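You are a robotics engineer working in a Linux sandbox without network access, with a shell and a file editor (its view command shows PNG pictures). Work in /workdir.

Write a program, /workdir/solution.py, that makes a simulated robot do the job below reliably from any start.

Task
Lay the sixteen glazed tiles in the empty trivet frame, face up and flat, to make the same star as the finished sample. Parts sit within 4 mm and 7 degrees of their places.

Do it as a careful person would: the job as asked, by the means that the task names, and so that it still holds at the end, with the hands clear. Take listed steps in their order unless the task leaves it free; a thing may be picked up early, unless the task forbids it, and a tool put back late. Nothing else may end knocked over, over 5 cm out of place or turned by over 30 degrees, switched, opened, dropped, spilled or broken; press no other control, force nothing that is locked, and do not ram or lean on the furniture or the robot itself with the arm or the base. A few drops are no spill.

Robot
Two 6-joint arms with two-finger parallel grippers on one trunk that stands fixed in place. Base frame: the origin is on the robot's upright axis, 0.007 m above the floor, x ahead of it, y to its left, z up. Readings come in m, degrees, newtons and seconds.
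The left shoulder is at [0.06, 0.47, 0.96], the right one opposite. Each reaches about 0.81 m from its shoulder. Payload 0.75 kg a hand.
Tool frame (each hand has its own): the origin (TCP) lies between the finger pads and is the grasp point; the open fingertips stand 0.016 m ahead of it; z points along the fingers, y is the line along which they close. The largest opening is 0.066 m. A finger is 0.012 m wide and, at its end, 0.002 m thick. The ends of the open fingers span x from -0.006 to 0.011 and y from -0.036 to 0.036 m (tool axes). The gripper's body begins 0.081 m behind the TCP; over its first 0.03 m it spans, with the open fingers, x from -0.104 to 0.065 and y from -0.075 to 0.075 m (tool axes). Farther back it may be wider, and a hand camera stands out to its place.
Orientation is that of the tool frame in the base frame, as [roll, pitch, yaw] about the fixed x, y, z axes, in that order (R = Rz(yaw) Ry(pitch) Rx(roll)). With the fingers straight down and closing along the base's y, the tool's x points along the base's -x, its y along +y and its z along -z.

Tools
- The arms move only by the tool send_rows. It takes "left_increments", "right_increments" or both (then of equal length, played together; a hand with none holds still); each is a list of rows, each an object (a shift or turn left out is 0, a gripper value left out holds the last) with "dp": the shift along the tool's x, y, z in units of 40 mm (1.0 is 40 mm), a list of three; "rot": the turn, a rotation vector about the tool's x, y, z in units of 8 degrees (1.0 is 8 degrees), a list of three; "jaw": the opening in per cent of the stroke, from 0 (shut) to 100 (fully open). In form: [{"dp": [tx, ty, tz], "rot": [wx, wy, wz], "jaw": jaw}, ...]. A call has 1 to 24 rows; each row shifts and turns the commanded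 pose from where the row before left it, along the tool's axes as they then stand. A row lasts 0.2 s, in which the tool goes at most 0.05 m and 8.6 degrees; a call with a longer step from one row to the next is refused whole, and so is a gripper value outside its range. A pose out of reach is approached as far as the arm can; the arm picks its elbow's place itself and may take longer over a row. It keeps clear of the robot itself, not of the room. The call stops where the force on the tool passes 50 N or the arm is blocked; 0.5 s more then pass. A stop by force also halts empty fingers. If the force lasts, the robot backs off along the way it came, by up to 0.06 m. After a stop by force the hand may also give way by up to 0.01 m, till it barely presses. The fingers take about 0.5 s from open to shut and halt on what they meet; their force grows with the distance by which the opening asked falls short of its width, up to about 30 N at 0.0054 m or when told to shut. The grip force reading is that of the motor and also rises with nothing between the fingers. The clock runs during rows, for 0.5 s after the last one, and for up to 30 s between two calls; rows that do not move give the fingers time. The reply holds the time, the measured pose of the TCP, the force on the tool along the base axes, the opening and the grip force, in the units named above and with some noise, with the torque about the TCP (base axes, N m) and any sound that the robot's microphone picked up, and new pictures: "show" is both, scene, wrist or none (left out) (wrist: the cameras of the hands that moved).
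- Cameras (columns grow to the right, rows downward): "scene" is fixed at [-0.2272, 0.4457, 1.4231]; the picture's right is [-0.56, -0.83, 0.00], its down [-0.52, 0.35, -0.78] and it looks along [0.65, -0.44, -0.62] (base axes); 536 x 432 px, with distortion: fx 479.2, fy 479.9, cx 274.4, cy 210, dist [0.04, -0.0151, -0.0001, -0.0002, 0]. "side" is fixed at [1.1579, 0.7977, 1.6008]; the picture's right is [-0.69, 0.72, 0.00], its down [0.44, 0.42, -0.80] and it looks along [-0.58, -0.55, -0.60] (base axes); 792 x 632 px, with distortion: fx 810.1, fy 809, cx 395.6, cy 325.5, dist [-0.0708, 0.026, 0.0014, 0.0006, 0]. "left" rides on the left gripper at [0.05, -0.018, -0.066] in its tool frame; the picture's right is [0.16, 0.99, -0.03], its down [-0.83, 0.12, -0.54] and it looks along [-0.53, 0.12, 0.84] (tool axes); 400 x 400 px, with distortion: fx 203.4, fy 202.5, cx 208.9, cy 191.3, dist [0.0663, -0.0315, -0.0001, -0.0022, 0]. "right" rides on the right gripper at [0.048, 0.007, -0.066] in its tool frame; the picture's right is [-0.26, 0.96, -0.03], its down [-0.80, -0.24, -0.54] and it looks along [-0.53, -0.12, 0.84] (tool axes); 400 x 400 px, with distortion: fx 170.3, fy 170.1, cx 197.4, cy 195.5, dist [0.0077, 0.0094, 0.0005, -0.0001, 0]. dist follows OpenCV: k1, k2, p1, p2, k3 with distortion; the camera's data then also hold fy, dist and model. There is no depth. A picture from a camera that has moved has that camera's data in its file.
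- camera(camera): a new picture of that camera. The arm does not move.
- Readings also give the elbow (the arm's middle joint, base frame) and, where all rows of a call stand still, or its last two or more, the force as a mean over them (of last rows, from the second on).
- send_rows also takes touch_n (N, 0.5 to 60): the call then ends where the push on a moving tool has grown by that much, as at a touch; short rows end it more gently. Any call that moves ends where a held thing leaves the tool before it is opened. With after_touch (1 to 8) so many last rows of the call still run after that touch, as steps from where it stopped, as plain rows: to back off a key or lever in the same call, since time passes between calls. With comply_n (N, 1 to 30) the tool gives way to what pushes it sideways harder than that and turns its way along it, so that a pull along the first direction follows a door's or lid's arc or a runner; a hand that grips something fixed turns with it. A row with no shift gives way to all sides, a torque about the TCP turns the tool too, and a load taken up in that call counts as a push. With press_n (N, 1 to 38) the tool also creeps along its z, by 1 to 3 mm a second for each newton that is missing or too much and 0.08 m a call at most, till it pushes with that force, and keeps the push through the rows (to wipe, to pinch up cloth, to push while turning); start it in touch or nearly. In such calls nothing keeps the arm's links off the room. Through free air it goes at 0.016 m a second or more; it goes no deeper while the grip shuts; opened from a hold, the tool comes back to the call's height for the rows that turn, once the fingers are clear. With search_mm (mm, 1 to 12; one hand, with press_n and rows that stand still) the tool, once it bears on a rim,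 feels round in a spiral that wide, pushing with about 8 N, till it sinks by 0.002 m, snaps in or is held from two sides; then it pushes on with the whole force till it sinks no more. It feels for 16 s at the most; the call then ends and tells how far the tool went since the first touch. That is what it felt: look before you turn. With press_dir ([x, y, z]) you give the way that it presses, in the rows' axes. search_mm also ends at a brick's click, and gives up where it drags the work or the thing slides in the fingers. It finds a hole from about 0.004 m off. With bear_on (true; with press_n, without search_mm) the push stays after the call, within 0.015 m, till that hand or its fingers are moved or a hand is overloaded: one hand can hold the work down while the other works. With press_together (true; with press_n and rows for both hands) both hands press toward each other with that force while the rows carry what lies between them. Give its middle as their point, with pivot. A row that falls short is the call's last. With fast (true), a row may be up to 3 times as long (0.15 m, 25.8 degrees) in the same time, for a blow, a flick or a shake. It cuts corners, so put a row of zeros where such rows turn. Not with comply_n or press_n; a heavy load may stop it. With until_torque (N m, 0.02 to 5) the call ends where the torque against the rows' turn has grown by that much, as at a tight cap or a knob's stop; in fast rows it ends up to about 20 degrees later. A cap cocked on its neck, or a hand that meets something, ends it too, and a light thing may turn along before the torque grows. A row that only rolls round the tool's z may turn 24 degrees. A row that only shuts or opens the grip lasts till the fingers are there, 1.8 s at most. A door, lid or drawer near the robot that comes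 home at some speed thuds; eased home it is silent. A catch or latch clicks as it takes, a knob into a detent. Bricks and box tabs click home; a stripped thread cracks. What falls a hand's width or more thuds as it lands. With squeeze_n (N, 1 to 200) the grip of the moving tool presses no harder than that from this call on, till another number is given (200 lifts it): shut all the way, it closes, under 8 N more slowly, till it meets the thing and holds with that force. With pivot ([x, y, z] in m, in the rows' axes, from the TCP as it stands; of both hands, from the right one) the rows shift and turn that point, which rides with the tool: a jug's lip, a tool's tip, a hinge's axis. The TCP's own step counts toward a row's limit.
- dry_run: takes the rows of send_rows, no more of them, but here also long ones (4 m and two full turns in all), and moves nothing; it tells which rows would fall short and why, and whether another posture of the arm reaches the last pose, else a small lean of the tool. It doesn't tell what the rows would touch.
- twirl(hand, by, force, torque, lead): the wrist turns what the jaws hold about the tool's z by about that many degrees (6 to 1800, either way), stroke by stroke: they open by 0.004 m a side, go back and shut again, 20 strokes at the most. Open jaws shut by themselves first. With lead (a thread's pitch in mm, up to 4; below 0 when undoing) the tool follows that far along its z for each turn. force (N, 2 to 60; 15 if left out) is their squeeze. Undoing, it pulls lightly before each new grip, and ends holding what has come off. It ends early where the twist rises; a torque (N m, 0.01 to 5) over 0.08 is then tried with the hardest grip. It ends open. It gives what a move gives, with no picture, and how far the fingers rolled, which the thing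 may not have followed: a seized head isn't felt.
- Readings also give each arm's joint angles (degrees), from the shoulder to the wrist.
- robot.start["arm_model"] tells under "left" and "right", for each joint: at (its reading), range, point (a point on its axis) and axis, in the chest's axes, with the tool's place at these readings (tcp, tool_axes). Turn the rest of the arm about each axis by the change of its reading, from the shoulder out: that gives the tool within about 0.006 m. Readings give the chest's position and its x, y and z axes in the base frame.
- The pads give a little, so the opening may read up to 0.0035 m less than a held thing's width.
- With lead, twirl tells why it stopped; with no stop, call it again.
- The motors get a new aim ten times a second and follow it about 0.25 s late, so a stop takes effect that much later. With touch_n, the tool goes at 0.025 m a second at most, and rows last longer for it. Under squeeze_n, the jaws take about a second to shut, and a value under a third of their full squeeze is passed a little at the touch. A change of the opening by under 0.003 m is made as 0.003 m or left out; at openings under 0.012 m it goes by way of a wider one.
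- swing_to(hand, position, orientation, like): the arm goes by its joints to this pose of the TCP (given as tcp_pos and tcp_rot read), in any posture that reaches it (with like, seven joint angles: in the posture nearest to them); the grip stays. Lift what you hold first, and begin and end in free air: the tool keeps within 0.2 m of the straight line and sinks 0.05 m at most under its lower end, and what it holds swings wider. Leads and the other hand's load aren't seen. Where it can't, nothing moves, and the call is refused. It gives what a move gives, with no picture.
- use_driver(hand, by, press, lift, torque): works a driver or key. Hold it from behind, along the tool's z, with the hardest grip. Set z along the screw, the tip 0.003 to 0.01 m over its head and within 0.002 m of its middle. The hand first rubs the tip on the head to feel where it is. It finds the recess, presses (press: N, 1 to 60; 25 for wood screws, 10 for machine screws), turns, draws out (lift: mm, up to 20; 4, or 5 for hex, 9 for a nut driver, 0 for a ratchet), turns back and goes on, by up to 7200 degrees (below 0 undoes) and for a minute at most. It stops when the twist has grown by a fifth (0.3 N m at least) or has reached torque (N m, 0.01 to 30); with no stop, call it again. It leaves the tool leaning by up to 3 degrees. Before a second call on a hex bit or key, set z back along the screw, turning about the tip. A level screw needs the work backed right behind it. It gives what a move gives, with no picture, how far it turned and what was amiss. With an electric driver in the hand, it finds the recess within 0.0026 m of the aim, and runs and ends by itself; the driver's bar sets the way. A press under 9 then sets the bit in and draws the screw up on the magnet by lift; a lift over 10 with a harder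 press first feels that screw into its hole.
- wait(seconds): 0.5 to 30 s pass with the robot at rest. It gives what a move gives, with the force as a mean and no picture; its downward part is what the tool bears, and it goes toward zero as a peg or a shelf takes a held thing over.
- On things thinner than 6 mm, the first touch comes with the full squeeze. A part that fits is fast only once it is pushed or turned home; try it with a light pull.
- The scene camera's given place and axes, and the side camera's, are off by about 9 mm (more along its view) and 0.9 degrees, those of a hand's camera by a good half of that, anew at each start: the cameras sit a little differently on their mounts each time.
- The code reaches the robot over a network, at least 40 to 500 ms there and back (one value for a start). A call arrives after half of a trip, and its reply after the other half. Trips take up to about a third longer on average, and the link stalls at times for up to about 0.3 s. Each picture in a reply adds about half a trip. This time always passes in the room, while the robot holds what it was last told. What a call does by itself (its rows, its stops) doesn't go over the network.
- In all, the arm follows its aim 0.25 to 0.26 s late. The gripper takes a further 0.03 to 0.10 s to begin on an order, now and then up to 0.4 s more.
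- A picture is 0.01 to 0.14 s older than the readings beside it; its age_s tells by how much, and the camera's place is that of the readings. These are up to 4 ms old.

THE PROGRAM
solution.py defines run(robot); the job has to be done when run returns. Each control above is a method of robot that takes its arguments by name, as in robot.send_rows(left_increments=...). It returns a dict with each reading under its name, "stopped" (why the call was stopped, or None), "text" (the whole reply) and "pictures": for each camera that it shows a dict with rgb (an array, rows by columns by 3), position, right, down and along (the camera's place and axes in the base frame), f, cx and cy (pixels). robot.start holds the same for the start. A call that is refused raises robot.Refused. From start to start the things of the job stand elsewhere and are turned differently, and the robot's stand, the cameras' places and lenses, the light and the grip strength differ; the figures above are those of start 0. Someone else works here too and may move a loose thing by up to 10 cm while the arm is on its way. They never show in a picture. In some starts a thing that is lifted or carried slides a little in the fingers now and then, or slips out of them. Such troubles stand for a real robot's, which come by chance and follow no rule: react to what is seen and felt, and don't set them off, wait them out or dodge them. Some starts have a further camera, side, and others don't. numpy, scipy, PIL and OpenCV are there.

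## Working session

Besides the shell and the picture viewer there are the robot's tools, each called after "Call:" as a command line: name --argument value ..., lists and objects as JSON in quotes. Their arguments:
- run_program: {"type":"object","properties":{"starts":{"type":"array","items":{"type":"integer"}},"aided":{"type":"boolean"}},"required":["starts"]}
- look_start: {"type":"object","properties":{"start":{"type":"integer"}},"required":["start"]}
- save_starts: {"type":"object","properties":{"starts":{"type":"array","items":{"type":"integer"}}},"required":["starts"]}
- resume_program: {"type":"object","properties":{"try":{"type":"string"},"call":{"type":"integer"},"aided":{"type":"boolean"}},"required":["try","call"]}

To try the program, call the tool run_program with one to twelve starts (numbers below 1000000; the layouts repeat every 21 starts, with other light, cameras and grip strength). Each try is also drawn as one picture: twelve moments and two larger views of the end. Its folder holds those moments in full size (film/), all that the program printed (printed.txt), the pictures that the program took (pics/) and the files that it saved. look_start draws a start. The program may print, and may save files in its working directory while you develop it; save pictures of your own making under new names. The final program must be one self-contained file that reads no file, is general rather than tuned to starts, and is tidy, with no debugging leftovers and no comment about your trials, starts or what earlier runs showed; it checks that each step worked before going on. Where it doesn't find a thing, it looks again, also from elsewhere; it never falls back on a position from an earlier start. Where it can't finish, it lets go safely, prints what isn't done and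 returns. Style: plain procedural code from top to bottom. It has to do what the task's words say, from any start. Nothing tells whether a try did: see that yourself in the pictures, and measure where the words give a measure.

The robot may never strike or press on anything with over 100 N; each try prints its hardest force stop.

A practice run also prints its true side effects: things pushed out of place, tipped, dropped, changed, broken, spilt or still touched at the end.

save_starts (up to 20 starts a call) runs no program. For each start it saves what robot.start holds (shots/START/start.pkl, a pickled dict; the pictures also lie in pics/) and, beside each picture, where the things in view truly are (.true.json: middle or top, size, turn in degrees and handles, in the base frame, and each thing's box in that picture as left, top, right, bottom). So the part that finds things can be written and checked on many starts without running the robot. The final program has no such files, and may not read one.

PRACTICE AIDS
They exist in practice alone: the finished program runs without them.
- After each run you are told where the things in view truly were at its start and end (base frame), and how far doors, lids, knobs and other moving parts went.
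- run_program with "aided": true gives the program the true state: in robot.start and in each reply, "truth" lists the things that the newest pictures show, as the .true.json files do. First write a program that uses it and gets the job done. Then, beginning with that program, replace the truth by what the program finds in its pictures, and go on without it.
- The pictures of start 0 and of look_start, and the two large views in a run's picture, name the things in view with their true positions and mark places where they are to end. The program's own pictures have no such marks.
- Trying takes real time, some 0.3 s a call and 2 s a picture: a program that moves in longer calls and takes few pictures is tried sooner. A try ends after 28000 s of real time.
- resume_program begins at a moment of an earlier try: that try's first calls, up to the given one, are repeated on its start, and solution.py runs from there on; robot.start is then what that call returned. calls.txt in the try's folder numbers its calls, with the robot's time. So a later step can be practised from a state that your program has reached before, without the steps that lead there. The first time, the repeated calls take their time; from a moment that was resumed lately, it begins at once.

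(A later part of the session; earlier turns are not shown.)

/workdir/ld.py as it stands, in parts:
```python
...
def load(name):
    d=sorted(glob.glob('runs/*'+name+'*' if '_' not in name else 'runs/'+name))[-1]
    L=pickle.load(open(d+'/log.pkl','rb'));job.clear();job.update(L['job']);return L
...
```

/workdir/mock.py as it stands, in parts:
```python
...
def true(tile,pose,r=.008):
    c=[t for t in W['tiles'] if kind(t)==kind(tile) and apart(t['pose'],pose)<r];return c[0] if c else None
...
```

```bash
cd /workdir && cat src/a_base.py
```

```text
"""Lay the sixteen glazed tiles in the trivet frame so that they repeat the sample's star.

The hand cameras find the frame, calibrate both arms on its marks, read the sample's colours
and find the loose tiles.  Then the tiles are laid one by one, each checked in a picture when it
is picked, lowered and let go, and the whole star is measured once more at the end.

Lengths are in metres, angles in degrees, and poses are 4 x 4 matrices.  The pose of a tile or
of a frame sits in the middle of its top face, with x toward a corner (a diamond's sharp one).
The sixteen slots are numbered round the frame: even ones take diamonds, odd ones squares.
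"""
from collections import Counter
from contextlib import suppress
from itertools import product

import cv2
import numpy as np
from numpy.linalg import inv, norm
from scipy.optimize import least_squares, linear_sum_assignment
from scipy.spatial.transform import Rotation

# The arms.  Joints: waist, shoulder, elbow, forearm roll, wrist pitch, wrist roll.
SHOULDER = np.array([0.06, 0.47, 0.96])
UPPER_ARM = np.array([0.0595, 0.0, 0.3])
FOREARM = 0.3
HAND = 0.1998
JOINT_LOW = np.array([-120.0, -100.0, 22.0, -174.8, 8.0, -174.8])
JOINT_HIGH = np.array([120.0, 69.8, 175.0, 174.8, 125.0, 174.8])
SHOULDER_STOP = 69.2
JOINT_MARGIN = np.array([3.0, 1.3, 5.0, 5.0, 4.0, 1.3])
PARKED = np.array([24.0, -11.0, 104.0, 0.0, 87.0, 0.0])
# First guess of how far a joint's aim must lie from its goal, going down and going up.
JOINT_LAG = np.array([[-0.16, -2.3, -0.8, -0.18, -0.27, -0.17],
                      [0.17, -0.4, -0.12, 0.18, 0.2, 0.2]])

# The gripper, in tool axes: corners of a fingertip and how its edges run back toward the wrist.
STROKE = 0.066
FINGER_TIP = np.array([[0.0091, 0.002, 0.016], [0.0091, 0.0, 0.016],
                       [-0.0007, 0.0, 0.016], [-0.0007, 0.002, 0.016]])
FINGER_RUN = np.array([[0.2, 0.436, -1.0], [0.2, 0.098, -1.0],
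                       [-0.358, 0.098, -1.0], [-0.358, 0.436, -1.0]])
PINCH = np.array([0.0035, 0.0, 0.016])
BODY = np.array([(x, side * y, z) for x, y in ((-0.1, 0.015), (-0.05, 0.075), (0.065, 0.075))
                 for side in (-1, 0, 1) for z in (-0.093, -0.2)])
PLATFORM_FRONT = 0.215
PLATFORM_TOP = 0.84

# The trivet at nominal size; the cameras measure the scale that goes with these.
FRAME_RADIUS = 0.125
FRAME_HEIGHT = 0.0178
MARK_RADIUS = 0.0985
MARK_STAR = (0.0086, 0.0037)
PITCH = 0.0414
THICKNESS = 0.0139
PROUD = 0.0045
BEVEL = 0.0007
GLAZE_DEPTH = 0.002
FOOT_RADIUS = 0.026
WIDTH = {"square": 0.0405, "diamond": 0.0282}
HALF_ANGLE = {"square": 45.0, "diamond": 22.5}

# For each glaze: its hue, and the mix of red, green and blue in which it stands out despite glare.
HUE = {"red": 2, "yellow": 32, "green": 148, "blue": 237}
CONTRAST = {"red": (0.55, -0.5, 0.07), "yellow": (0.05, 0.4, -0.18), "green": (-0.8, 0.8, 0.0),
            "blue": (-0.25, -0.25, 0.5), "white": (0.0, 0.2, 0.2)}
MAT_TINT = 0.06 + 0.03j

# What the job allows, how the hands work, and how long the robot keeps trying.
ALLOWED_SHIFT = 0.004
ALLOWED_TURN = 7.0
GRIP_DEPTH = 0.006
HOVER = 0.04
WORK_RADIUS = 0.45
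PATIENCE = 12
MOST_SEARCHES = 5
MOST_DRAGS = 12

# The robot, its latest readings and all that it has found out; filled in by get_ready.
job = {}


class Stuck(Exception):
    """The job cannot go on."""


class Hindered(Stuck):
    """A move was refused or cut short."""


# ---------------------------------------------------------------------------- geometry

def about_z(angle):
    c, s = np.cos(np.radians(angle)), np.sin(np.radians(angle))
    return np.array([[c, -s, 0], [s, c, 0], [0, 0, 1]])


def about_y(angle):
    c, s = np.cos(np.radians(angle)), np.sin(np.radians(angle))
    return np.array([[c, 0, s], [0, 1, 0], [-s, 0, c]])


def rigid(rotation, place):
    pose = np.eye(4)
    pose[:3, :3], pose[:3, 3] = rotation, place
    return pose


def level(place, yaw=0.0):
    return rigid(about_z(yaw), place)


def motion(change):
    """The pose of a shift (three values) and a rotation vector (three more)."""
    return rigid(cv2.Rodrigues(np.radians(change[3:6]))[0], change[:3])


def apply(pose, points):
    return points @ pose[:3, :3].T + pose[:3, 3]


def raised(pose, height):
    return level((0, 0, height)) @ pose


def apart(first, second):
    return norm((first - second)[:3, 3])


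def bearing(vector):
    return np.degrees(np.arctan2(vector[1], vector[0]))


def slope(pose):
    return np.degrees(np.arccos(np.clip(pose[2, 2], -1, 1)))


def solve(misfit, spread, start=None):
    """Robust least squares; the unknowns are expected within about `spread` of zero."""
    def residuals(values):
        return np.r_[np.arcsinh(misfit(values * spread)), values]
    spread = np.array(spread, float)
    first = np.zeros(len(spread)) if start is None else start / spread
    return least_squares(residuals, first, method="lm", ftol=1e-5).x * spread


def sized(length):
    return length * job["scale"]


def marks():
    """The eight white marks on a frame's rim."""
    angles = np.arange(8) * np.pi / 4
    return sized(MARK_RADIUS) * np.c_[np.cos(angles), np.sin(angles), np.zeros(8)]


def corners(shape):
    half, angle = sized(WIDTH[shape]) / 2, np.radians(HALF_ANGLE[shape])
    x, y = half / np.sin(angle), half / np.cos(angle)
    return np.array([[x, 0, 0], [0, y, 0], [-x, 0, 0], [0, -y, 0]])


def girth(shape):
    """Points all round the lower part of a tile's sides."""
    ends = corners(shape) - [0, 0, 0.01]
    return np.vstack(np.linspace(ends, np.roll(ends, 1, 0), 5))


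def outside(tile, points):
    """How far points lie outside a tile's outline."""
    x, y, _ = np.abs(apply(inv(tile["pose"]), points)).T
    angle = np.radians(HALF_ANGLE[tile["shape"]])
    return x * np.sin(angle) + y * np.cos(angle) - sized(WIDTH[tile["shape"]]) / 2


def slot_shape(slot):
    return "square" if slot % 2 else "diamond"


def slot_pose(slot):
    """Where a slot's tile belongs, in the frame's axes."""
    radius = PITCH * (1 + np.sqrt(0.5) if slot % 2 else np.cos(np.pi / 8))
    return level((0, 0, 0), 22.5 * slot) @ level(sized(np.array([radius, 0, PROUD])))


def symmetries(shape):
    return [level((0, 0, 0), yaw) for yaw in range(0, 360, 90 if shape == "square" else 180)]


def turned_like(shape, pose, model):
    """Of the poses in which a tile looks the same, the one nearest to `model`."""
    return min((pose @ symmetry for symmetry in symmetries(shape)),
               key=lambda option: norm(option - model))


def kind(tile):
    return tile["shape"], tile["colour"]


def slot_tile(slot):
    """The tile that a slot holds, or that it is to get."""
    return {"shape": slot_shape(slot), "colour": job["pattern"][slot],
            "pose": job["frame"] @ job["laid"].get(slot, slot_pose(slot))}


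def open_slots():
    return [slot for slot in range(16) if slot not in job["laid"]]


def known_tiles():
    return job["loose"] + [slot_tile(slot) for slot in job["laid"]]


def over_frame(pose):
    return apart(pose, job["frame"]) < sized(FRAME_RADIUS)


def mat_height():
    return job["frame"][2, 3] - sized(FRAME_HEIGHT)


# ---------------------------------------------------------------------------- the arms

def forward(arm, joints):
    upper = about_z(-arm["side"] * joints[0]) @ about_y(joints[1])
    fore = upper @ about_y(joints[2])
    tool = (fore @ about_z(-arm["side"] * joints[3]) @ about_y(joints[4])
            @ about_z(-arm["side"] * joints[5]))
    wrist = arm["shoulder"] + upper @ UPPER_ARM + FOREARM * fore[:, 2]
    return rigid(tool, wrist + HAND * tool[:, 2])


def inverse(arm, pose):
    """Joints for a pose; out of reach, the elbow comes out straighter than its limit."""
    wrist = pose[:3, 3] - HAND * pose[:3, 2] - arm["shoulder"]
    span, upper = norm(wrist), norm(UPPER_ARM)
    crook = bearing(UPPER_ARM[[2, 0]])
    cosines = [(upper ** 2 + span ** 2 - FOREARM ** 2) / (2 * upper * span),
               (span ** 2 - upper ** 2 - FOREARM ** 2) / (2 * upper * FOREARM), wrist[2] / span]
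    lift, bend, lean = np.degrees(np.arccos(np.clip(cosines, -1, 1)))
    rest = (about_z(bearing(wrist)) @ about_y(lean - lift + bend)).T @ pose[:3, :3]
    return np.array([-arm["side"] * bearing(wrist), lean - lift - crook, bend + crook,
                     -arm["side"] * bearing(rest[:, 2]), slope(rest),
                     -arm["side"] * bearing(rest[2] * [-1, 1, 0])])


def tool_pose(arm, joints):
    """Where the tool truly is when the motors read these angles."""
    return arm["base_error"] @ forward(arm, joints + arm["offsets"]) @ arm["tool_error"]


def joints_for(arm, pose):
    return inverse(arm, inv(arm["base_error"]) @ pose @ inv(arm["tool_error"])) - arm["offsets"]


def read_pose(arm):
    turn = Rotation.from_euler("xyz", job["reading"][arm["name"] + "_tcp_rot"], degrees=True)
    return rigid(turn.as_matrix(), job["reading"][arm["name"] + "_tcp_pos"])


def read_joints(arm):
    return inverse(arm, read_pose(arm))


def read_opening(arm):
    return job["reading"][arm["name"] + "_gripper_width"]


def tool_now(arm):
    return tool_pose(arm, read_joints(arm))


def leeway(arm, joints):
    """How far each joint is from its limits; the shoulder's stop is met at a true angle."""
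    highest = JOINT_HIGH.copy()
    highest[1] = min(highest[1], SHOULDER_STOP - arm["offsets"][1])
    return np.minimum(joints - JOINT_LOW, highest - joints)


def within_limits(arm, joints, margin=JOINT_MARGIN):
    return bool(np.all(leeway(arm, joints) > margin))


def leaning(heading, tilt):
    """The tool's axes with the fingers tilted toward `heading` and the camera on top."""
    return about_z(heading) @ about_y(180 - tilt) @ about_z(180)


def finger(side, opening, back):
    """The corners of a finger's cross-section, `back` from its tip."""
    return (FINGER_TIP + back * FINGER_RUN + [0, opening / 2, 0]) * [1, side, 1]


def finger_ends(opening):
    """Points along the edges of the last part of both fingers."""
    return np.vstack([finger(side, opening, back)
                      for side, back in product((1, -1), np.linspace(0, 0.015, 16))])


def swing(arm, joints):
    joints = np.clip(joints, JOINT_LOW, JOINT_HIGH)
    pose = forward(arm, joints)
    turn = Rotation.from_matrix(pose[:3, :3]).as_euler("xyz", degrees=True)
    try:
        job["reading"] = job["robot"].swing_to(
            hand=arm["name"], position=pose[:3, 3].tolist(), orientation=turn.tolist(),
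            like=np.insert(joints, 2, 0.0).tolist())
        trouble = job["reading"]["stopped"]
        arm["aim"] = read_joints(arm) if trouble else joints
    except job["robot"].Refused as refusal:
        trouble = str(refusal)
    if trouble:
        dbg("HINDERED", trouble, pose[:3, 3], joints)  #DBG
        job["setbacks"] += 3 * [tool_pose(arm, joints)]
        raise Hindered(trouble)


def come_to_rest():
    job["reading"] = job["robot"].wait(seconds=0.5)


def set_opening(arm, opening):
    rows = [{"jaw": float(np.clip(100 * opening / STROKE, 0, 100))}, {"dp": [0, 0, 0]}]
    job["reading"] = job["robot"].send_rows(**{arm["name"] + "_increments": rows})


def parked(arm):
    return np.array_equal(arm["aim"], PARKED)


def park(arm):
    if not parked(arm):
        swing(arm, PARKED)


def lag(arm, joints, way):
    """How far the aim must lead for the soft joints to come to rest at `joints`."""
    lead = arm["lag"].mean(0) + way * (arm["lag"][1] - arm["lag"][0]) / 2
    upper, fore = np.radians([joints[1] + 11, joints[1] + joints[2]])
    lead[1] *= max(0.75 * np.sin(upper) + 0.4 * np.sin(fore), 0.2)
    return lead


def head_for(arm, pose):
    """A short, straight move that allows for the joints' sag and friction; gives their ways."""
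    now, goal = read_joints(arm), joints_for(arm, pose)
    way = np.clip((goal - now) / 0.2, -1, 1)
    taut = now + lag(arm, now, 0.6 * way)
    if np.max((taut - arm["aim"]) * way) > 0.9:
        swing(arm, taut)
    swing(arm, goal + lag(arm, goal, way))
    return way


def step(arm, pose):
    """Move through free air, come to rest, and learn from where the joints have stopped."""
    way = head_for(arm, pose)
    come_to_rest()
    arm["bias"] = np.clip(joints_for(arm, pose) - read_joints(arm), -0.6, 0.6)
    trace("step", arm, way=way, miss=arm["bias"], aim=arm["aim"], err=(tool_now(arm) - pose)[:3, 3])  #DBG
    arm["lag"] += 0.08 * arm["bias"] * np.array([way == -1, way == 1])


def miss(arm, joints, pose):
    """The way from the fingertips at these joint angles to those of a pose."""
    return apply(pose, PINCH) - apply(tool_pose(arm, joints), PINCH)


def creep(arm, pose):
    """A fine move of the fingertips, sideways or down; gives the way that is still left."""
    now, aim = read_joints(arm), forward(arm, arm["aim"])
    low, high = (lag(arm, now, way) + arm["bias"] for way in (-1, 1))
    goal = raised(pose, min(-miss(arm, now, pose)[2] - 0.0002, 0))
    for _ in range(80):
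        joints = inverse(arm, aim)
        rest = np.clip(now, joints - high, joints - low)
        aim[:3, 3] += 0.5 * miss(arm, rest, goal)
    swing(arm, joints)
    come_to_rest()
    arm["bias"] = np.clip(arm["bias"] + 0.4 * (rest - read_joints(arm)), -0.6, 0.6)
    trace("creep", arm, now=now, goal=rest, way=0, miss=rest - read_joints(arm), aim=arm["aim"], err=-miss(arm, read_joints(arm), pose), rot=diff(pose, tool_now(arm))[3:])  #DBG
    return miss(arm, read_joints(arm), pose)


def sink(arm, pose):
    """Creep down to a pose, with a second try if need be; False if something bears the hand."""
    return any(creep(arm, pose)[2] > -0.003 for _ in range(2))


def lower(arm, pose, clear, tolerance):
    """Line up `clear` above a pose and come straight down; False if something is in the way."""
    step(arm, raised(pose, clear + 0.008))
    for height in (0.0035, 0.002, 0.0015):
        if norm(creep(arm, raised(pose, clear + height))[:2]) < 2 * tolerance:
            break
    if not all(sink(arm, raised(pose, height)) for height in np.arange(0, clear, 0.0045)[:0:-1]):
        return False
    for attempt in range(3):
        left = creep(arm, pose)
        arrived = left[2] > 0.0004 or (left[2] > -0.001 and norm(left[:2]) < tolerance)
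        if arrived or (attempt and left[2] < -0.003):
            break
    dbg("  lowered", -left * 1000, attempt)  #DBG
    return left[2] > -0.0025


def touch_down(arm, pose):
    """Feel down from just above a pose till the hand or its load bears on something."""
    step(arm, raised(pose, 0.012))
    for height in np.arange(0.008, -0.018, -0.003):
        if not sink(arm, raised(pose, height)):
            return


def slide(arm, start, end):
    for waypoint in np.linspace(start, end, 2 + int(apart(start, end) / 0.012))[1:]:
        head_for(arm, waypoint)
    come_to_rest()


def route(arm, start, end, margin=-2.0):
    """Poses along the straight way between two poses, or None if the arm cannot follow it."""
    turn = Rotation.from_matrix(end[:3, :3] @ start[:3, :3].T).as_rotvec()
    shift = end[:3, 3] - start[:3, 3]
    fewest = 1 + int(max(norm(shift) / 0.08, norm(turn) / 0.4))
    for count in (fewest, 2 * fewest, 4 * fewest):
        poses = [rigid(cv2.Rodrigues(share * turn)[0] @ start[:3, :3], start[:3, 3] + share * shift)
                 for share in np.linspace(0, 1, count + 1)]
        joints = np.array([joints_for(arm, pose) for pose in poses])
        if not within_limits(arm, joints[1:], margin):
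            break
        if np.abs(np.diff(joints, axis=0)).max() < 40:
            return poses[1:]
    return None


def travel(arm, pose):
    """Bring the empty hand to a pose in free air, with the other arm out of the way."""
    for other in job["arms"]:
        if other is not arm:
            park(other)
    poses = route(arm, tool_now(arm), pose)
    if poses is None:
        park(arm)
        poses = [raised(pose, 0.02), pose]
    for waypoint in poses:
        goal = joints_for(arm, waypoint)
        swing(arm, goal + lag(arm, goal, np.sign(goal - read_joints(arm))))
    come_to_rest()
```

```bash
cd /workdir && cat src/b_vision.py src/c_survey.py | head -c 29900
```

```text
# ---------------------------------------------------------------------------- pictures

def look(arm):
    picture = job["robot"].camera(camera=arm["name"])["pictures"][arm["name"]]
    view = dict(picture, arm=arm, joints=read_joints(arm), opening=read_opening(arm))
    keep(view)  #DBG
    return view


def given_camera(picture):
    axes = np.array([picture["right"], picture["down"], picture["along"]]).T
    return rigid(Rotation.from_matrix(axes).as_matrix(), picture["position"])


def camera(view):
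    return tool_pose(view["arm"], view["joints"]) @ view["arm"]["mount"]


def project(view, points):
    """Pixels of points given in the camera's axes."""
    depth = np.maximum(points[..., 2], 1e-3)
    x, y = points[..., 0] / depth, points[..., 1] / depth
    k1, k2, p1, p2, k3 = view["dist"]
    r2 = np.minimum(x * x + y * y, 2.6)
    gain = 1 + r2 * (k1 + r2 * (k2 + r2 * k3))
    u = x * gain + 2 * p1 * x * y + p2 * (r2 + 2 * x * x)
    v = y * gain + 2 * p2 * x * y + p1 * (r2 + 2 * y * y)
    return np.stack([view["cx"] + view["f"] * u, view["cy"] + view["fy"] * v], -1)


def rays(view, pixels):
    lens = np.array([[view["f"], 0, view["cx"]], [0, view["fy"], view["cy"]], [0, 0, 1]])
    flat = cv2.undistortPoints(np.array(pixels, float)[:, None], lens, np.array(view["dist"]))
    return np.c_[flat[:, 0], np.ones(len(flat))]


def sample(image, pixels, method=cv2.INTER_CUBIC):
    pixels = np.clip(pixels, -10, 2000).astype("f4")
    return cv2.remap(image, pixels[..., 0], pixels[..., 1], method)


def clear_mask(view, load=()):
    """1 where the picture shows the room rather than the fingers or the corners in `load`."""
    mask = np.ones(view["rgb"].shape[:2], "u1")
    solids = [np.vstack([finger(side, view["opening"], back) for back in (0, 0.03, 0.05, 0.06)])
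              for side in (1, -1)]
    for solid in solids + list(load):
        pixels = project(view, apply(inv(view["arm"]["mount"]), solid))
        cv2.fillConvexPoly(mask, cv2.convexHull(np.clip(pixels, -3000, 3000).astype("i4")), 0)
    return cv2.erode(mask, np.ones((7, 7)), borderValue=0)


def balanced(view):
    """The picture in linear light, with the grey mat at 1 in every channel."""
    grey = view["arm"]["grey"]
    return np.minimum((view["rgb"] / 255.0) ** 2.2 / grey, 1 / grey.max()).astype("f4")


def falling_edges(image, pixels, normals, reach):
    """Along each normal: where the image falls most steeply, and by how much over a pixel."""
    steps = np.arange(-reach - 1, reach + 1.01, 0.25)
    profiles = sample(image, pixels[:, None] + steps[:, None] * normals[:, None])
    falls = np.atleast_3d(profiles[:, :-4] - profiles[:, 4:]).max(2)
    best = np.clip(falls.argmax(1), 2, falls.shape[1] - 3)
    before, peak, after = (falls[np.arange(len(best)), best + k] for k in (-2, 0, 2))
    nudge = 0.25 * np.clip((before - after) / np.minimum(before - 2 * peak + after, -1e-6), -2, 2)
    found = pixels + (steps[best + 2] + nudge)[:, None] * normals
    return found, peak * (peak >= np.maximum(before, after))


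def fit_outline(sights, spread, reaches):
    """Move an outline onto the edges in some pictures.

    Each sight is (view, image, mask, pose in the camera's axes, line segments).  Returns the
    motion in the outline's own axes, and the share of its visible length that lies on an edge.
    """
    def misfit(change):
        return np.concatenate([
            ((project(view, apply(pose @ motion(change), points)) - found) * normals).sum(1)
            for view, pose, points, found, normals in edges]) + change[6]

    change, shares = np.zeros(7), np.linspace(0.1, 0.9, 20)[:, None, None]
    for reach in reaches:
        edges, visible = [], 0
        for view, image, mask, pose, segments in sights:
            points, ahead = (np.vstack(segments[:, 0] * (1 - share) + segments[:, 1] * share)
                             for share in (shares, shares + 0.01))
            pixels = project(view, apply(pose @ motion(change), points))
            along = project(view, apply(pose @ motion(change), ahead)) - pixels
            normals = along[:, ::-1] * [-1, 1] / (norm(along, axis=1)[:, None] + 1e-9)
            found, fall = falling_edges(image, pixels, normals, reach)
            seen = sample(mask, pixels[None], cv2.INTER_NEAREST)[0] > 0
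            good = seen & (fall > 0.03)
            edges.append((view, pose, points[good], found[good], normals[good]))
            visible += seen.sum()
        change = solve(lambda values: misfit(values) * 2 / reach, np.r_[spread, 0.5], change)
    job["swell"], job["rms"] = change[6], np.sqrt(np.mean(np.r_[0, np.minimum(misfit(change) ** 2, 1)]))  #DBG
    least = 0.6 * len(points) * min(len(sights), 3)
    return motion(change), np.sum(np.abs(misfit(change)) < 1) / max(visible, least)


def fit_mount(arm, views):
    """Find how the camera truly sits on the hand from the outline of the open fingers."""
    image = np.mean([np.clip(view["rgb"].max(2), 40, 140) for view in views], 0).astype("f4")
    segments = []
    for side in (1, -1):
        tip, root = (finger(side, views[0]["opening"], back) for back in (0, 0.045))
        segments += [pair[::side] for pair in ((root[0], tip[0]), tip[1:3], (tip[2], root[2]))]
    sight = (views[0], -image / 100, np.ones(image.shape, "u1"), np.eye(4),
             apply(inv(arm["mount"]), np.array(segments)))
    change, support = fit_outline([sight], [0.006] * 3 + [0.3] * 3, (36, 20, 10, 5, 2, 1))
    dbg("mount", arm["name"], change[:3, 3] * 1000, support, job["swell"], job["rms"])  #DBG
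    if support < 0.5:
        raise Stuck("the %s camera does not show its fingers clearly" % arm["name"])
    arm["mount"] = arm["mount"] @ inv(change)


# ---------------------------------------------------------------------------- finding frames

def bright_spots(rgb):
    """Small pale spots with a dark ring round them, as rows of column, row and radius."""
    image = cv2.GaussianBlur(rgb.min(2).astype("f4"), (0, 0), 0.7)
    found = []
    for radius in (34, 27, 21, 16, 12, 9, 7, 5, 4):
        y, x = np.mgrid[-radius:radius + 1, -radius:radius + 1]
        rim = cv2.dilate(image, (np.abs(np.hypot(x, y) - radius) < 0.6).astype("u1"),
                         borderValue=255)
        core = cv2.GaussianBlur(image, (0, 0), radius / 4.5)
        score = (core - rim) / (core + 20)
        peaks = (score > 0.17) & (core > 55) & (core == cv2.dilate(core, np.ones((5, 5))))
        for v, u in zip(*np.nonzero(peaks)):
            share = (image[v + y, u + x] - rim[v, u]) / (core[v, u] - rim[v, u])
            weight = np.clip(share - 0.1, 0, 0.7) * (np.hypot(x, y) < radius) / 0.7
            found.append((score[v, u], u + np.average(x, weights=weight),
                          v + np.average(y, weights=weight), np.sqrt(weight.sum() / np.pi)))
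    spots = []
    for _, u, v, radius in sorted(found, reverse=True):
        if all(np.hypot(u - spot[0], v - spot[1]) > spot[2] + 2 for spot in spots):
            spots.append((u, v, radius))
    return np.array(spots[:50])


def find_rings(view):
    """Poses, in the camera's axes, of all rings of marks that show five marks or more."""
    spots, ring = bright_spots(view["rgb"]), marks()
    if len(spots) < 5:
        return []
    pixels, radii = spots[:, :2], spots[:, 2]
    flat = rays(view, pixels)[:, :2]
    guesses = []
    for middle, radius in enumerate(radii):
        spans = norm(pixels - pixels[middle], axis=1)
        near = [k for k in spans.argsort()
                if 0.5 < radii[k] / radius < 2 and 4 < spans[k] / radius < 26][:8]
        for first, last in product(near, near):
            _, turns, places = cv2.solveP3P(ring[:3], flat[[first, middle, last]], np.eye(3),
                                            None, cv2.SOLVEPNP_AP3P)
            for turn, place in zip(turns, places):
                pose = rigid(cv2.Rodrigues(turn)[0], place.ravel())
                if first != last and pose[:3, 2] @ pose[:3, 3] < 0:
                    gaps = norm(project(view, apply(pose, ring))[:, None] - pixels, axis=2)
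                    fit = 1 - (gaps.min(1) / (0.1 * min(spans[first], spans[last]))) ** 2
                    guesses.append((np.clip(fit, 0, 1).sum(), pose, fit > 0, gaps.argmin(1)))
    poses, used = [], set()
    for _, pose, hit, nearest in sorted(guesses, key=lambda guess: -guess[0]):
        if len(set(nearest[hit])) < 5 or used & set(nearest[hit]):
            continue
        pose, error = fit_points(view, pose, ring[hit], pixels[nearest[hit]], [0.1] * 3 + [30] * 3)
        if error < 0.7:
            used |= set(nearest[hit])
            poses.append(pose)
    return poses


def fit_points(view, pose, points, pixels, spread):
    """Adjust a pose in the camera's axes till its points fall on their pixels."""
    def misfit(change):
        return (project(view, apply(pose @ motion(change), points)) - pixels).ravel()
    change = solve(lambda values: misfit(values) / 0.25, spread)
    return pose @ motion(change), np.percentile(np.abs(misfit(change)), 75)


def star_image():
    """A mark as seen from straight above, with half a millimetre to the pixel."""
    points = [about_z(22.5 * k)[:2, 0] * MARK_STAR[k % 2] / 0.0005 + 34 for k in range(16)]
    image = cv2.fillPoly(np.zeros((69, 69), "u1"), [np.rint(np.array(points) * 16).astype("i4")],
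                         255, cv2.LINE_AA, 4).astype("f4")
    return cv2.GaussianBlur(image + image[::-1, ::-1], (0, 0), 1)


def measure_marks(view, pose, load=()):
    """The numbers and exact pixels of the marks that show near where `pose` expects them."""
    y, x = sized(0.0005) * np.mgrid[-22:23, -22:23]
    image, mask = np.log(view["rgb"][..., 1:].mean(2) + 60).astype("f4"), clear_mask(view, load)
    numbers, places, star = [], [], star_image()
    for number, place in enumerate(marks()):
        for _ in range(2):
            pixels = project(view, apply(pose, place + np.dstack([x, y, 0 * x])))
            seen = sample(mask, pixels, cv2.INTER_NEAREST) * (np.hypot(x, y) < 0.0105)
            if seen[np.hypot(x, y) < 0.007].mean() < 0.45:
                break
            scores = cv2.matchTemplate(star, sample(image, pixels), cv2.TM_CCOEFF_NORMED, mask=seen)
            scores = np.nan_to_num(scores, posinf=0, neginf=0)
            _, best, _, (u, v) = cv2.minMaxLoc(scores[1:-1, 1:-1])
            before, _, after = np.c_[scores[v + 1, u:u + 3], scores[v:v + 3, u + 1]]
            nudge = (before - after) / np.minimum(before - 2 * best + after, -1e-3) / 2
            place[:2] -= sized(0.0005) * (np.clip(nudge, -1, 1) + [u - 11, v - 11])
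        else:
            job.setdefault("scores", []).append(best)  #DBG
            if best > 0.8:
                numbers.append(number)
                places.append(place)
    return numbers, project(view, apply(pose, np.reshape(places, (-1, 3))))


def find_frame(view):
    """The level ring of marks in a picture, numbered like the frame as last known, or None."""
    for ring in find_rings(view):
        pose = camera(view) @ ring
        if slope(pose) < 16:
            turn = bearing(job["frame"][:, 0]) - bearing(pose[:, 0])
            return pose @ level((0, 0, 0), 45 * round(turn / 45))
    return None


def locate_frame(view, load=()):
    """The frame's pose as this arm sees it from here, or None; the known pose follows it."""
    pose = inv(camera(view)) @ job["frame"]
    numbers, pixels = measure_marks(view, pose, load)
    if not numbers:
        return None
    pose, error = fit_points(view, pose, marks()[numbers], pixels,
                             (0.005, 0.005, 0.0007, 0.2, 0.2, 0.2 * len(numbers)))
    pose = camera(view) @ pose
    dbg("  frame", len(numbers), "%.2f" % error, diff(job["frame"], pose))  #DBG
    if error > 0.6 or apart(pose, job["frame"]) > 0.002 * len(numbers) ** 2:
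        return None
    job["frame"] = level([*pose[:2, 3], job["frame"][2, 3]], bearing(pose[:, 0]))
    return pose


# ---------------------------------------------------------------------------- finding tiles

def tint(view, shape, pose):
    """The colour of a tile's face as a complex number on the colour wheel; None if hidden."""
    a, b = np.mgrid[-0.35:0.35:9j, -0.35:0.35:9j].reshape(2, -1, 1)
    face = (a + b) * corners(shape)[0] + (a - b) * corners(shape)[1]
    pixels = project(view, apply(inv(camera(view)) @ pose, face))[None]
    seen = sample(clear_mask(view), pixels, cv2.INTER_NEAREST) > 0
    if seen.mean() < 0.5:
        return None
    colour = np.percentile(sample(balanced(view), pixels)[seen], 30, axis=0)
    hue, saturation, _ = cv2.cvtColor(colour.astype("f4")[None, None], cv2.COLOR_RGB2HSV)[0, 0]
    return complex(saturation * np.exp(1j * np.radians(hue))) + MAT_TINT


def unlikeness(seen, colour):
    """How far a tint lies from those that a glaze takes on, with or without glare."""
    if colour == "white":
        return abs(seen) - 0.1
    turned = seen * np.exp(-1j * np.radians(HUE[colour]))
    return abs(turned - max(turned.real, 0.55))


def glaze(seen):
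    return min(CONTRAST, key=lambda colour: unlikeness(seen, colour))


def shows_glaze(view, tile, pose):
    seen, colour = tint(view, tile["shape"], pose), tile["colour"]
    return seen is not None and (glaze(seen) == colour or unlikeness(seen, colour) < 0.38)


def contrasted(view, colour):
    return np.log(balanced(view) + 0.1) @ np.array(CONTRAST[colour], "f4")


def fit_tile(tile, sightings, spread, reaches):
    """Fit a tile's glazed edge to (view, expected pose) pairs; gives motion and support."""
    outline, sights = corners(tile["shape"]), []
    for view, pose in sightings:
        pose = inv(camera(view)) @ pose
        sides = np.stack([outline, np.roll(outline, -1, 0)], 1)
        facing = np.cross(sides[:, 1] - outline, inv(pose)[:3, 3] - outline)[:, 2] < 0
        sides[:, :, 2] -= np.where(facing, GLAZE_DEPTH, BEVEL)[:, None]
        sights.append((view, contrasted(view, tile["colour"]), clear_mask(view), pose, sides))
    return fit_outline(sights, spread, reaches)


def see_tile(view, tile, pose):
    """The exact pose of a tile that a picture shows close to `pose`, or None."""
    for wide in [()] if over_frame(pose) else [(), (16, 9)]:
        change, support = fit_tile(tile, [(view, pose)], (0.003, 0.003, 0.0005, 0.5, 0.5, 4),
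                                   (*wide, 5, 3, 1.5))
        job["support"] = support  #DBG
        if support > 0.75 and shows_glaze(view, tile, pose @ change):
            return pose @ change
    return None


def patches(view, colours):
    """Compact outlines of the areas in which these glazes stand out, taken at many strengths."""
    mask = clear_mask(view)
    for colour in colours:
        image = cv2.GaussianBlur(contrasted(view, colour), (0, 0), 0.8)
        for threshold in np.geomspace(0.08, 1.0, 14):
            areas = cv2.morphologyEx((image > threshold) * mask, cv2.MORPH_OPEN, np.ones((3, 3)))
            for contour in cv2.findContours(areas, cv2.RETR_LIST, cv2.CHAIN_APPROX_NONE)[0]:
                area = -cv2.contourArea(contour, oriented=True)
                if 100 < area < 20000 and area > 0.85 * cv2.contourArea(cv2.convexHull(contour)):
                    yield contour


def match_shape(points):
    """The tile shape and level pose that fit a patch's outline, with its misfit."""
    area = cv2.contourArea(points[:, :2].astype("f4"))
    matches = []
    for shape, angle in HALF_ANGLE.items():
        yaws = np.arange(0, 180, 2.0)
        turns = np.radians(yaws[:, None] + [90 - angle, 90 + angle])
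        normals = np.stack([np.cos(turns), np.sin(turns)], -1)
        low, high = np.percentile(normals @ points[:, :2].T, [4, 96], axis=2)
        best = (high - low).sum(1).argmin()
        widths = (high - low)[best]
        fill = area * np.sin(np.radians(2 * angle)) / (widths.prod() + 1e-9)
        middle = np.linalg.solve(normals[best], (high + low)[best] / 2)
        misfit = np.abs(widths / sized(WIDTH[shape]) - 1).max() + abs(1 - fill)
        matches.append((misfit, shape, level([*middle, points[0, 2]], yaws[best])))
    return min(matches, key=lambda match: match[0])


def find_tiles(view, height):
    """All tiles whose whole glazed face shows in a picture at about that height."""
    eye, matches, tiles = camera(view), [], []
    for contour in patches(view, CONTRAST):
        lines = rays(view, contour[:, 0]) @ eye[:3, :3].T
        if np.all(lines[:, 2] < -0.45 * norm(lines, axis=1)):
            matches.append(match_shape(eye[:3, 3] + lines * (height - eye[2, 3]) / lines[:, 2:]))
    for misfit, shape, pose in sorted(matches, key=lambda match: match[0]):
        if misfit > 0.35 or any(outside(tile, pose[:3, 3]) < 0 for tile in tiles):
            continue
        seen = tint(view, shape, pose)
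        if seen is not None:
            tile = {"shape": shape, "colour": glaze(seen), "tints": [seen]}
            change, support = fit_tile(tile, [(view, pose)], (0.004, 0.004, 0.0005, 0.3, 0.3, 8),
                                       (4, 2, 1.5))
            if support > 0.8:
                tiles.append(dict(tile, pose=pose @ change))
                tiles[-1].update(misfit=misfit, support=support, swell=job["swell"], rms=job["rms"])  #DBG
    return tiles


def guess_poses(view, tile):
    """Poses, at any height and slope, that would explain the patches of a tile's colour."""
    for contour in patches(view, [tile["colour"]]):
        hull = cv2.convexHull(contour, clockwise=True)
        outlines = (cv2.approxPolyDP(hull, slack, True) for slack in range(2, 20))
        quad = next((outline for outline in outlines if len(outline) == 4), None)
        for shift in (0, 1) if quad is not None else ():
            flat = np.roll(rays(view, quad[:, 0])[:, :2], shift, 0)
            _, turns, places, errors = cv2.solvePnPGeneric(
                corners(tile["shape"]), flat, np.eye(3), None, flags=cv2.SOLVEPNP_IPPE)
            for turn, place, error in zip(turns, places, np.ravel(errors)):
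                pose = camera(view) @ rigid(cv2.Rodrigues(turn)[0], place.ravel())
                if error < 0.02 and slope(pose) < 100 and in_work_area(pose):
                    yield pose


def find_stray(views, tile, hints=()):
    """The pose of such a tile that several pictures agree on and that is not yet known."""
    tried, finds = [], []
    for guess in [*hints, *(guess for view in views for guess in guess_poses(view, tile))]:
        if any(apart(guess, old) < 0.004 and slope(inv(old) @ guess) < 10 for old in tried):
            continue
        tried.append(guess)
        change, support = fit_tile(tile, [(view, guess) for view in views],
                                   (0.008, 0.008, 0.012, 12, 12, 10), (10, 5, 3, 1.5))
        pose = guess @ change
        if (support > 0.7 and all(apart(pose, other["pose"]) > 0.012 for other in known_tiles())
                and sum(shows_glaze(view, tile, pose) for view in views) >= 2):
            finds.append((support - slope(pose) / 900, pose))
    dbg("  stray", len(tried), *[np.r_[s, slope(p), p[:2, 3] * 100, 1000 * (p[2, 3] - mat_height())] for s, p in sorted(finds, key=lambda f: -f[0])][:2])  #DBG
    return max(finds, key=lambda find: find[0])[1] if finds else None


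# ---------------------------------------------------------------------------- first look round

# The search for the frame begins straight ahead, between the arms.
FIRST_LOOK = (0.48, 0.0, 0.78)
# Each view: how far ahead and aside of the frame it aims (for the sample, only aside), then
# the camera's distance and the hand's turn and tilt.
FRAME_VIEWS = [(0, 0, 0.3, -20, 25), (0, 0, 0.18, -15, 38), (0, 0, 0.2, -60, 15),
               (0, 0.1, 0.26, -50, 30), (0, 0, 0.2, 60, 32), (0, 0, 0.19, 15, 12),
               (0, 0, 0.23, 20, 40)]
TILE_VIEWS = [(0.06, 0.17, 0.26, 45, 25), (0.05, 0.24, 0.25, 15, 20), (-0.07, 0.2, 0.25, 20, 12),
              (0.17, 0.21, 0.28, -20, 28)]
WIDE_VIEWS = [(-0.17, 0.05, 0.27, 20, 15), (-0.12, 0.3, 0.33, -20, 10), (0.03, 0.36, 0.33, -25, 15),
              (0.2, 0.27, 0.33, -15, 30), (0.08, 0, 0.27, -20, 30)]
SAMPLE_VIEWS = [(0, 0.4, -30, 70), (0.1, 0.45, -15, 62), (-0.1, 0.42, -20, 75)]


def viewpoint(arm, point, distance, turn, tilt):
    """A tool pose from which a point shows, turned inward of the arm's line by `turn`, or None."""
    toward = (point - arm["shoulder"]) * [1, 1, 0]
    axes = leaning(bearing(toward) - arm["side"] * turn, tilt)
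    sight = apply(arm["mount"], distance * np.array([0, -0.25, 0.97]))
    for lift, retreat in product((0, 0.03, 0.06), np.arange(0, 0.25, 0.01)):
        pose = raised(rigid(axes, point - axes @ sight - retreat * toward / norm(toward)), lift)
        if within_limits(arm, joints_for(arm, raised(pose, 0.02))) and body_clearance(pose) > 0.02:
            return pose
    return None


def look_at(arm, point, *stance):
    """A picture of a point, taken with the fingers open; None if the arm cannot get there."""
    pose = viewpoint(arm, point, *stance)
    if pose is None:
        return None
    try:
        travel(arm, pose)
    except Hindered:
        park(arm)
        return None
    if read_opening(arm) < 0.9 * STROKE:
        set_opening(arm, STROKE)
    return look(arm)


def take_views(arm, plans):
    """Pictures of points ahead of the frame's middle and to this arm's side of it."""
    for ahead, aside, *stance in plans:
        view = look_at(arm, job["frame"][:3, 3] + [ahead, arm["side"] * aside, 0], *stance)
        if view:
            yield view


def get_ready(robot):
    job.update(robot=robot, reading=robot.start, scale=1.0, sample=None, arms=[], pattern=[],
               loose=[], laid={}, setbacks=[], jams=Counter(), drags=0, searches=0,
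               frame=level(FIRST_LOOK))
    for name, side in (("left", 1), ("right", -1)):
        arm = {"name": name, "side": side, "shoulder": SHOULDER * [1, side, 1], "aim": None,
               "offsets": np.zeros(6), "base_error": np.eye(4), "tool_error": np.eye(4),
               "lag": JOINT_LAG.copy()}
        arm["mount"] = inv(read_pose(arm)) @ given_camera(robot.start["pictures"][name])
        job["arms"].append(arm)
    for arm in job["arms"]:
        pose = read_pose(arm)
        swing(arm, inverse(arm, raised(pose, max(1.1 - pose[2, 3], 0))))
        park(arm)
        set_opening(arm, STROKE)


def search_frame():
    """Look round from above, starting where the frame is expected; gives a view and its pose."""
    for ahead, aside in ((0, 0), (-0.1, 0.12), (0.1, 0.12), (0, 0.25)):
        for arm in job["arms"]:
            for view in take_views(arm, [(ahead, aside, 0.34, -20, 25)]):
                pose = find_frame(view)
                if pose is not None:
                    return view, level(pose[:3, 3], bearing(pose[:, 0]))
    raise Stuck("the trivet frame is nowhere to be seen")


def calibrate(views):
    """Fit both arms' joint errors, the frame's pose and the scale to the marks in many views."""
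    def errors(values):
        job["frame"] = first @ level(values[:3], values[3])
        job["scale"] = 1 + values[4]
        for arm, own in zip(job["arms"], values[5:].reshape(2, 3, 6)):
            arm["base_error"] = level(arm["shoulder"]) @ motion(own[0]) @ level(-arm["shoulder"])
            arm["offsets"], arm["tool_error"] = own[1], motion(own[2])
        return [project(view, apply(inv(camera(view)) @ job["frame"], marks()[numbers])) - pixels
                for view, numbers, pixels in seen]

    own_spread = [0.002] * 3 + [0.4] * 3 + [2, 1, 1, 3, 3, 3] + [0.0007] * 3 + [0.3] * 3
    spread = [0.05, 0.05, 0.05, 10, 0.06] + 2 * own_spread
    first, values = job["frame"], None
    poses = [find_frame(view) for view in views]
    rings = [None if pose is None else inv(camera(view)) @ pose for view, pose in zip(views, poses)]
    for noise in (8, 2, 0.4, 0.4):
        seen = [(view, *measure_marks(view, ring))
                for view, ring in zip(views, rings) if ring is not None]
        seen = [entry for entry in seen if entry[1]]
        if not seen:
            return False
        values = solve(lambda trial: np.concatenate(errors(trial)).ravel() / noise, spread, values)
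        agreeing = Counter(entry[0]["arm"]["name"] for entry, error in zip(seen, errors(values))
                           if len(error) >= 3 and np.abs(error).mean() < 0.8)
        if noise < 8:
            rings = [inv(camera(view)) @ job["frame"] for view in views]
    dbg("calib", job["frame"][:3, 3] * 1000, values[4] * 100, *values[5:].reshape(2, 18) * ([1000] * 3 + [1] * 9 + [1000] * 3 + [1] * 3), " ".join("%d:%.2f" % (len(e), np.sqrt((e ** 2).mean())) for e in errors(values)))  #DBG
    return all(agreeing[arm["name"]] >= 5 for arm in job["arms"])


def measure_grey(arm, views):
    """How the grey mat on both sides of the frame comes out in this arm's camera."""
    points = [job["frame"][:3, 3] + [ahead, side * aside, -FRAME_HEIGHT] for ahead, aside, side
              in product(np.linspace(-0.04, 0.12, 12), np.linspace(0.14, 0.24, 10), (1, -1))]
    colours = []
    for view in views:
        pixels = project(view, apply(inv(camera(view)), np.array(points)))[None]
        seen = sample(clear_mask(view), pixels, cv2.INTER_NEAREST) > 0
        colours += list(sample(cv2.blur(view["rgb"], (5, 5)), pixels)[seen] / 255.0)
    arm["grey"] = np.median(colours, 0) ** 2.2


def survey():
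    """Find the frame and calibrate both arms on it; gives the pictures taken for that."""
    for _ in range(3):
        view, job["frame"] = search_frame()
        views = {"left": [], "right": []}
        views[view["arm"]["name"]].append(view)
        for arm in job["arms"]:
            views[arm["name"]] += take_views(arm, FRAME_VIEWS + TILE_VIEWS)
            fit_mount(arm, views[arm["name"]])
        if calibrate(views["left"] + views["right"]):
            for arm in job["arms"]:
                measure_grey(arm, views[arm["name"]])
            return views["left"] + views["right"]
    raise Stuck("the views of the frame do not agree")


def note_tiles(view):
    """Enter the tiles that a picture shows on the mat in the list of loose ones."""
    for tile in find_tiles(view, mat_height() + sized(THICKNESS)):
        twins = [old for old in job["loose"] if apart(old["pose"], tile["pose"]) < 0.025]
        sight = np.linspace(camera(view)[:3, 3], tile["pose"][:3, 3])
        if (in_work_area(tile["pose"]) and not over_frame(tile["pose"])
                and sample_gap(sight).min() > 0 and not any(old.get("off_mat") for old in twins)):
            for old in twins:
                tile["tints"] += old["tints"]
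                forget(old)
            job["loose"].append(dict(tile, colour=glaze(np.mean(tile["tints"]))))
    name_colours()


def name_colours():
    """Settle doubtful colours of loose tiles by what the open slots call for."""
    tiles, wanted = job["loose"], [slot_tile(slot) for slot in open_slots()]
    costs = np.ones((len(tiles), len(wanted)))
    for (row, tile), (column, want) in product(enumerate(tiles), enumerate(wanted)):
        if tile["shape"] == want["shape"] and "tints" in tile:
            costs[row, column] = min(unlikeness(np.mean(tile["tints"]), want["colour"]), 1)
        elif kind(tile) == kind(want):
            costs[row, column] = 0
    for row, column in zip(*linear_sum_assignment(costs)):
        if costs[row, column] < 0.35:
            tiles[row]["colour"] = wanted[column]["colour"]


def forget(tile):
    job["loose"] = [other for other in job["loose"] if other is not tile]


def read_sample():
    """Find the finished sample on its stand and read its colours till two readings agree."""
    readings = []
    for (aside, *stance), arm in product(SAMPLE_VIEWS, job["arms"][::-1]):
        view = look_at(arm, job["frame"][:3, 3] + [0.25, arm["side"] * aside, 0.06], *stance)
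        for pose in [camera(view) @ ring for ring in find_rings(view)] if view else []:
            turn = bearing(job["frame"][:, 0]) - bearing(-pose[:, 2]) + bearing(pose[2])
            pose = pose @ level((0, 0, 0), 45 * round(turn / 45))
            if job["sample"] is not None:
                turn = bearing((inv(pose) @ job["sample"])[:, 0])
                pose = pose @ level((0, 0, 0), 45 * round(turn / 45))
            tints = [tint(view, slot_shape(slot), pose @ slot_pose(slot)) for slot in range(16)]
            if slope(pose) < 16 or None in tints:
                continue
            job.update(sample=pose, pattern=[glaze(0.88 * seen) for seen in tints])
            dbg("sample", pose[:3, 3] - job["frame"][:3, 3], pose[:3, 2], "".join(c[0] for c in job["pattern"]), max(unlikeness(t, glaze(t)) for t in tints))  #DBG
            if job["pattern"] in readings:
                return
            readings.append(job["pattern"])
    if not readings:
        raise Stuck("the sample's pattern cannot be read")
```

```bash
cd /workdir && cat > t66.py <<'E'
import json,glob,numpy as np
for s in range(21):
    things={}
    for f in glob.glob(f'shots/{s}/pics/*.true.json'):
        d=json.load(open(f))
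        for t in (d if isinstance(d,list) else d.get('things',[])):
            things[t['name']]=t
    if s==0: print(list(things.values())[0])
    out=[]
    for n,t in things.items():
        p=t.get('middle') or t.get('top') or t.get('position')
        if 'tile' in n or 'diamond' in n or 'square' in n: continue
        out.append("%s(%.2f,%.2f|%.2fx%.2f)"%(n[:12],p[0],p[1],t['size'][0],t['size'][1]))
    print(s,' '.join(out))
E
python3 t66.py
```

```text
{'name': 'empty trivet frame', 'centre': [0.482, 0.092, 0.752], 'size': [0.247, 0.247, 0.018], 'yaw': -60.0, 'tilt': 0, 'foot_top_z': [0.743, 0.76], 'box': [-10, 15, 102, 184]}Traceback (most recent call last):
  File "/workdir/t66.py", line 13, in <module>
    out.append("%s(%.2f,%.2f|%.2fx%.2f)"%(n[:12],p[0],p[1],t['size'][0],t['size'][1]))
                                                 ~^^^
TypeError: 'NoneType' object is not subscriptable
```

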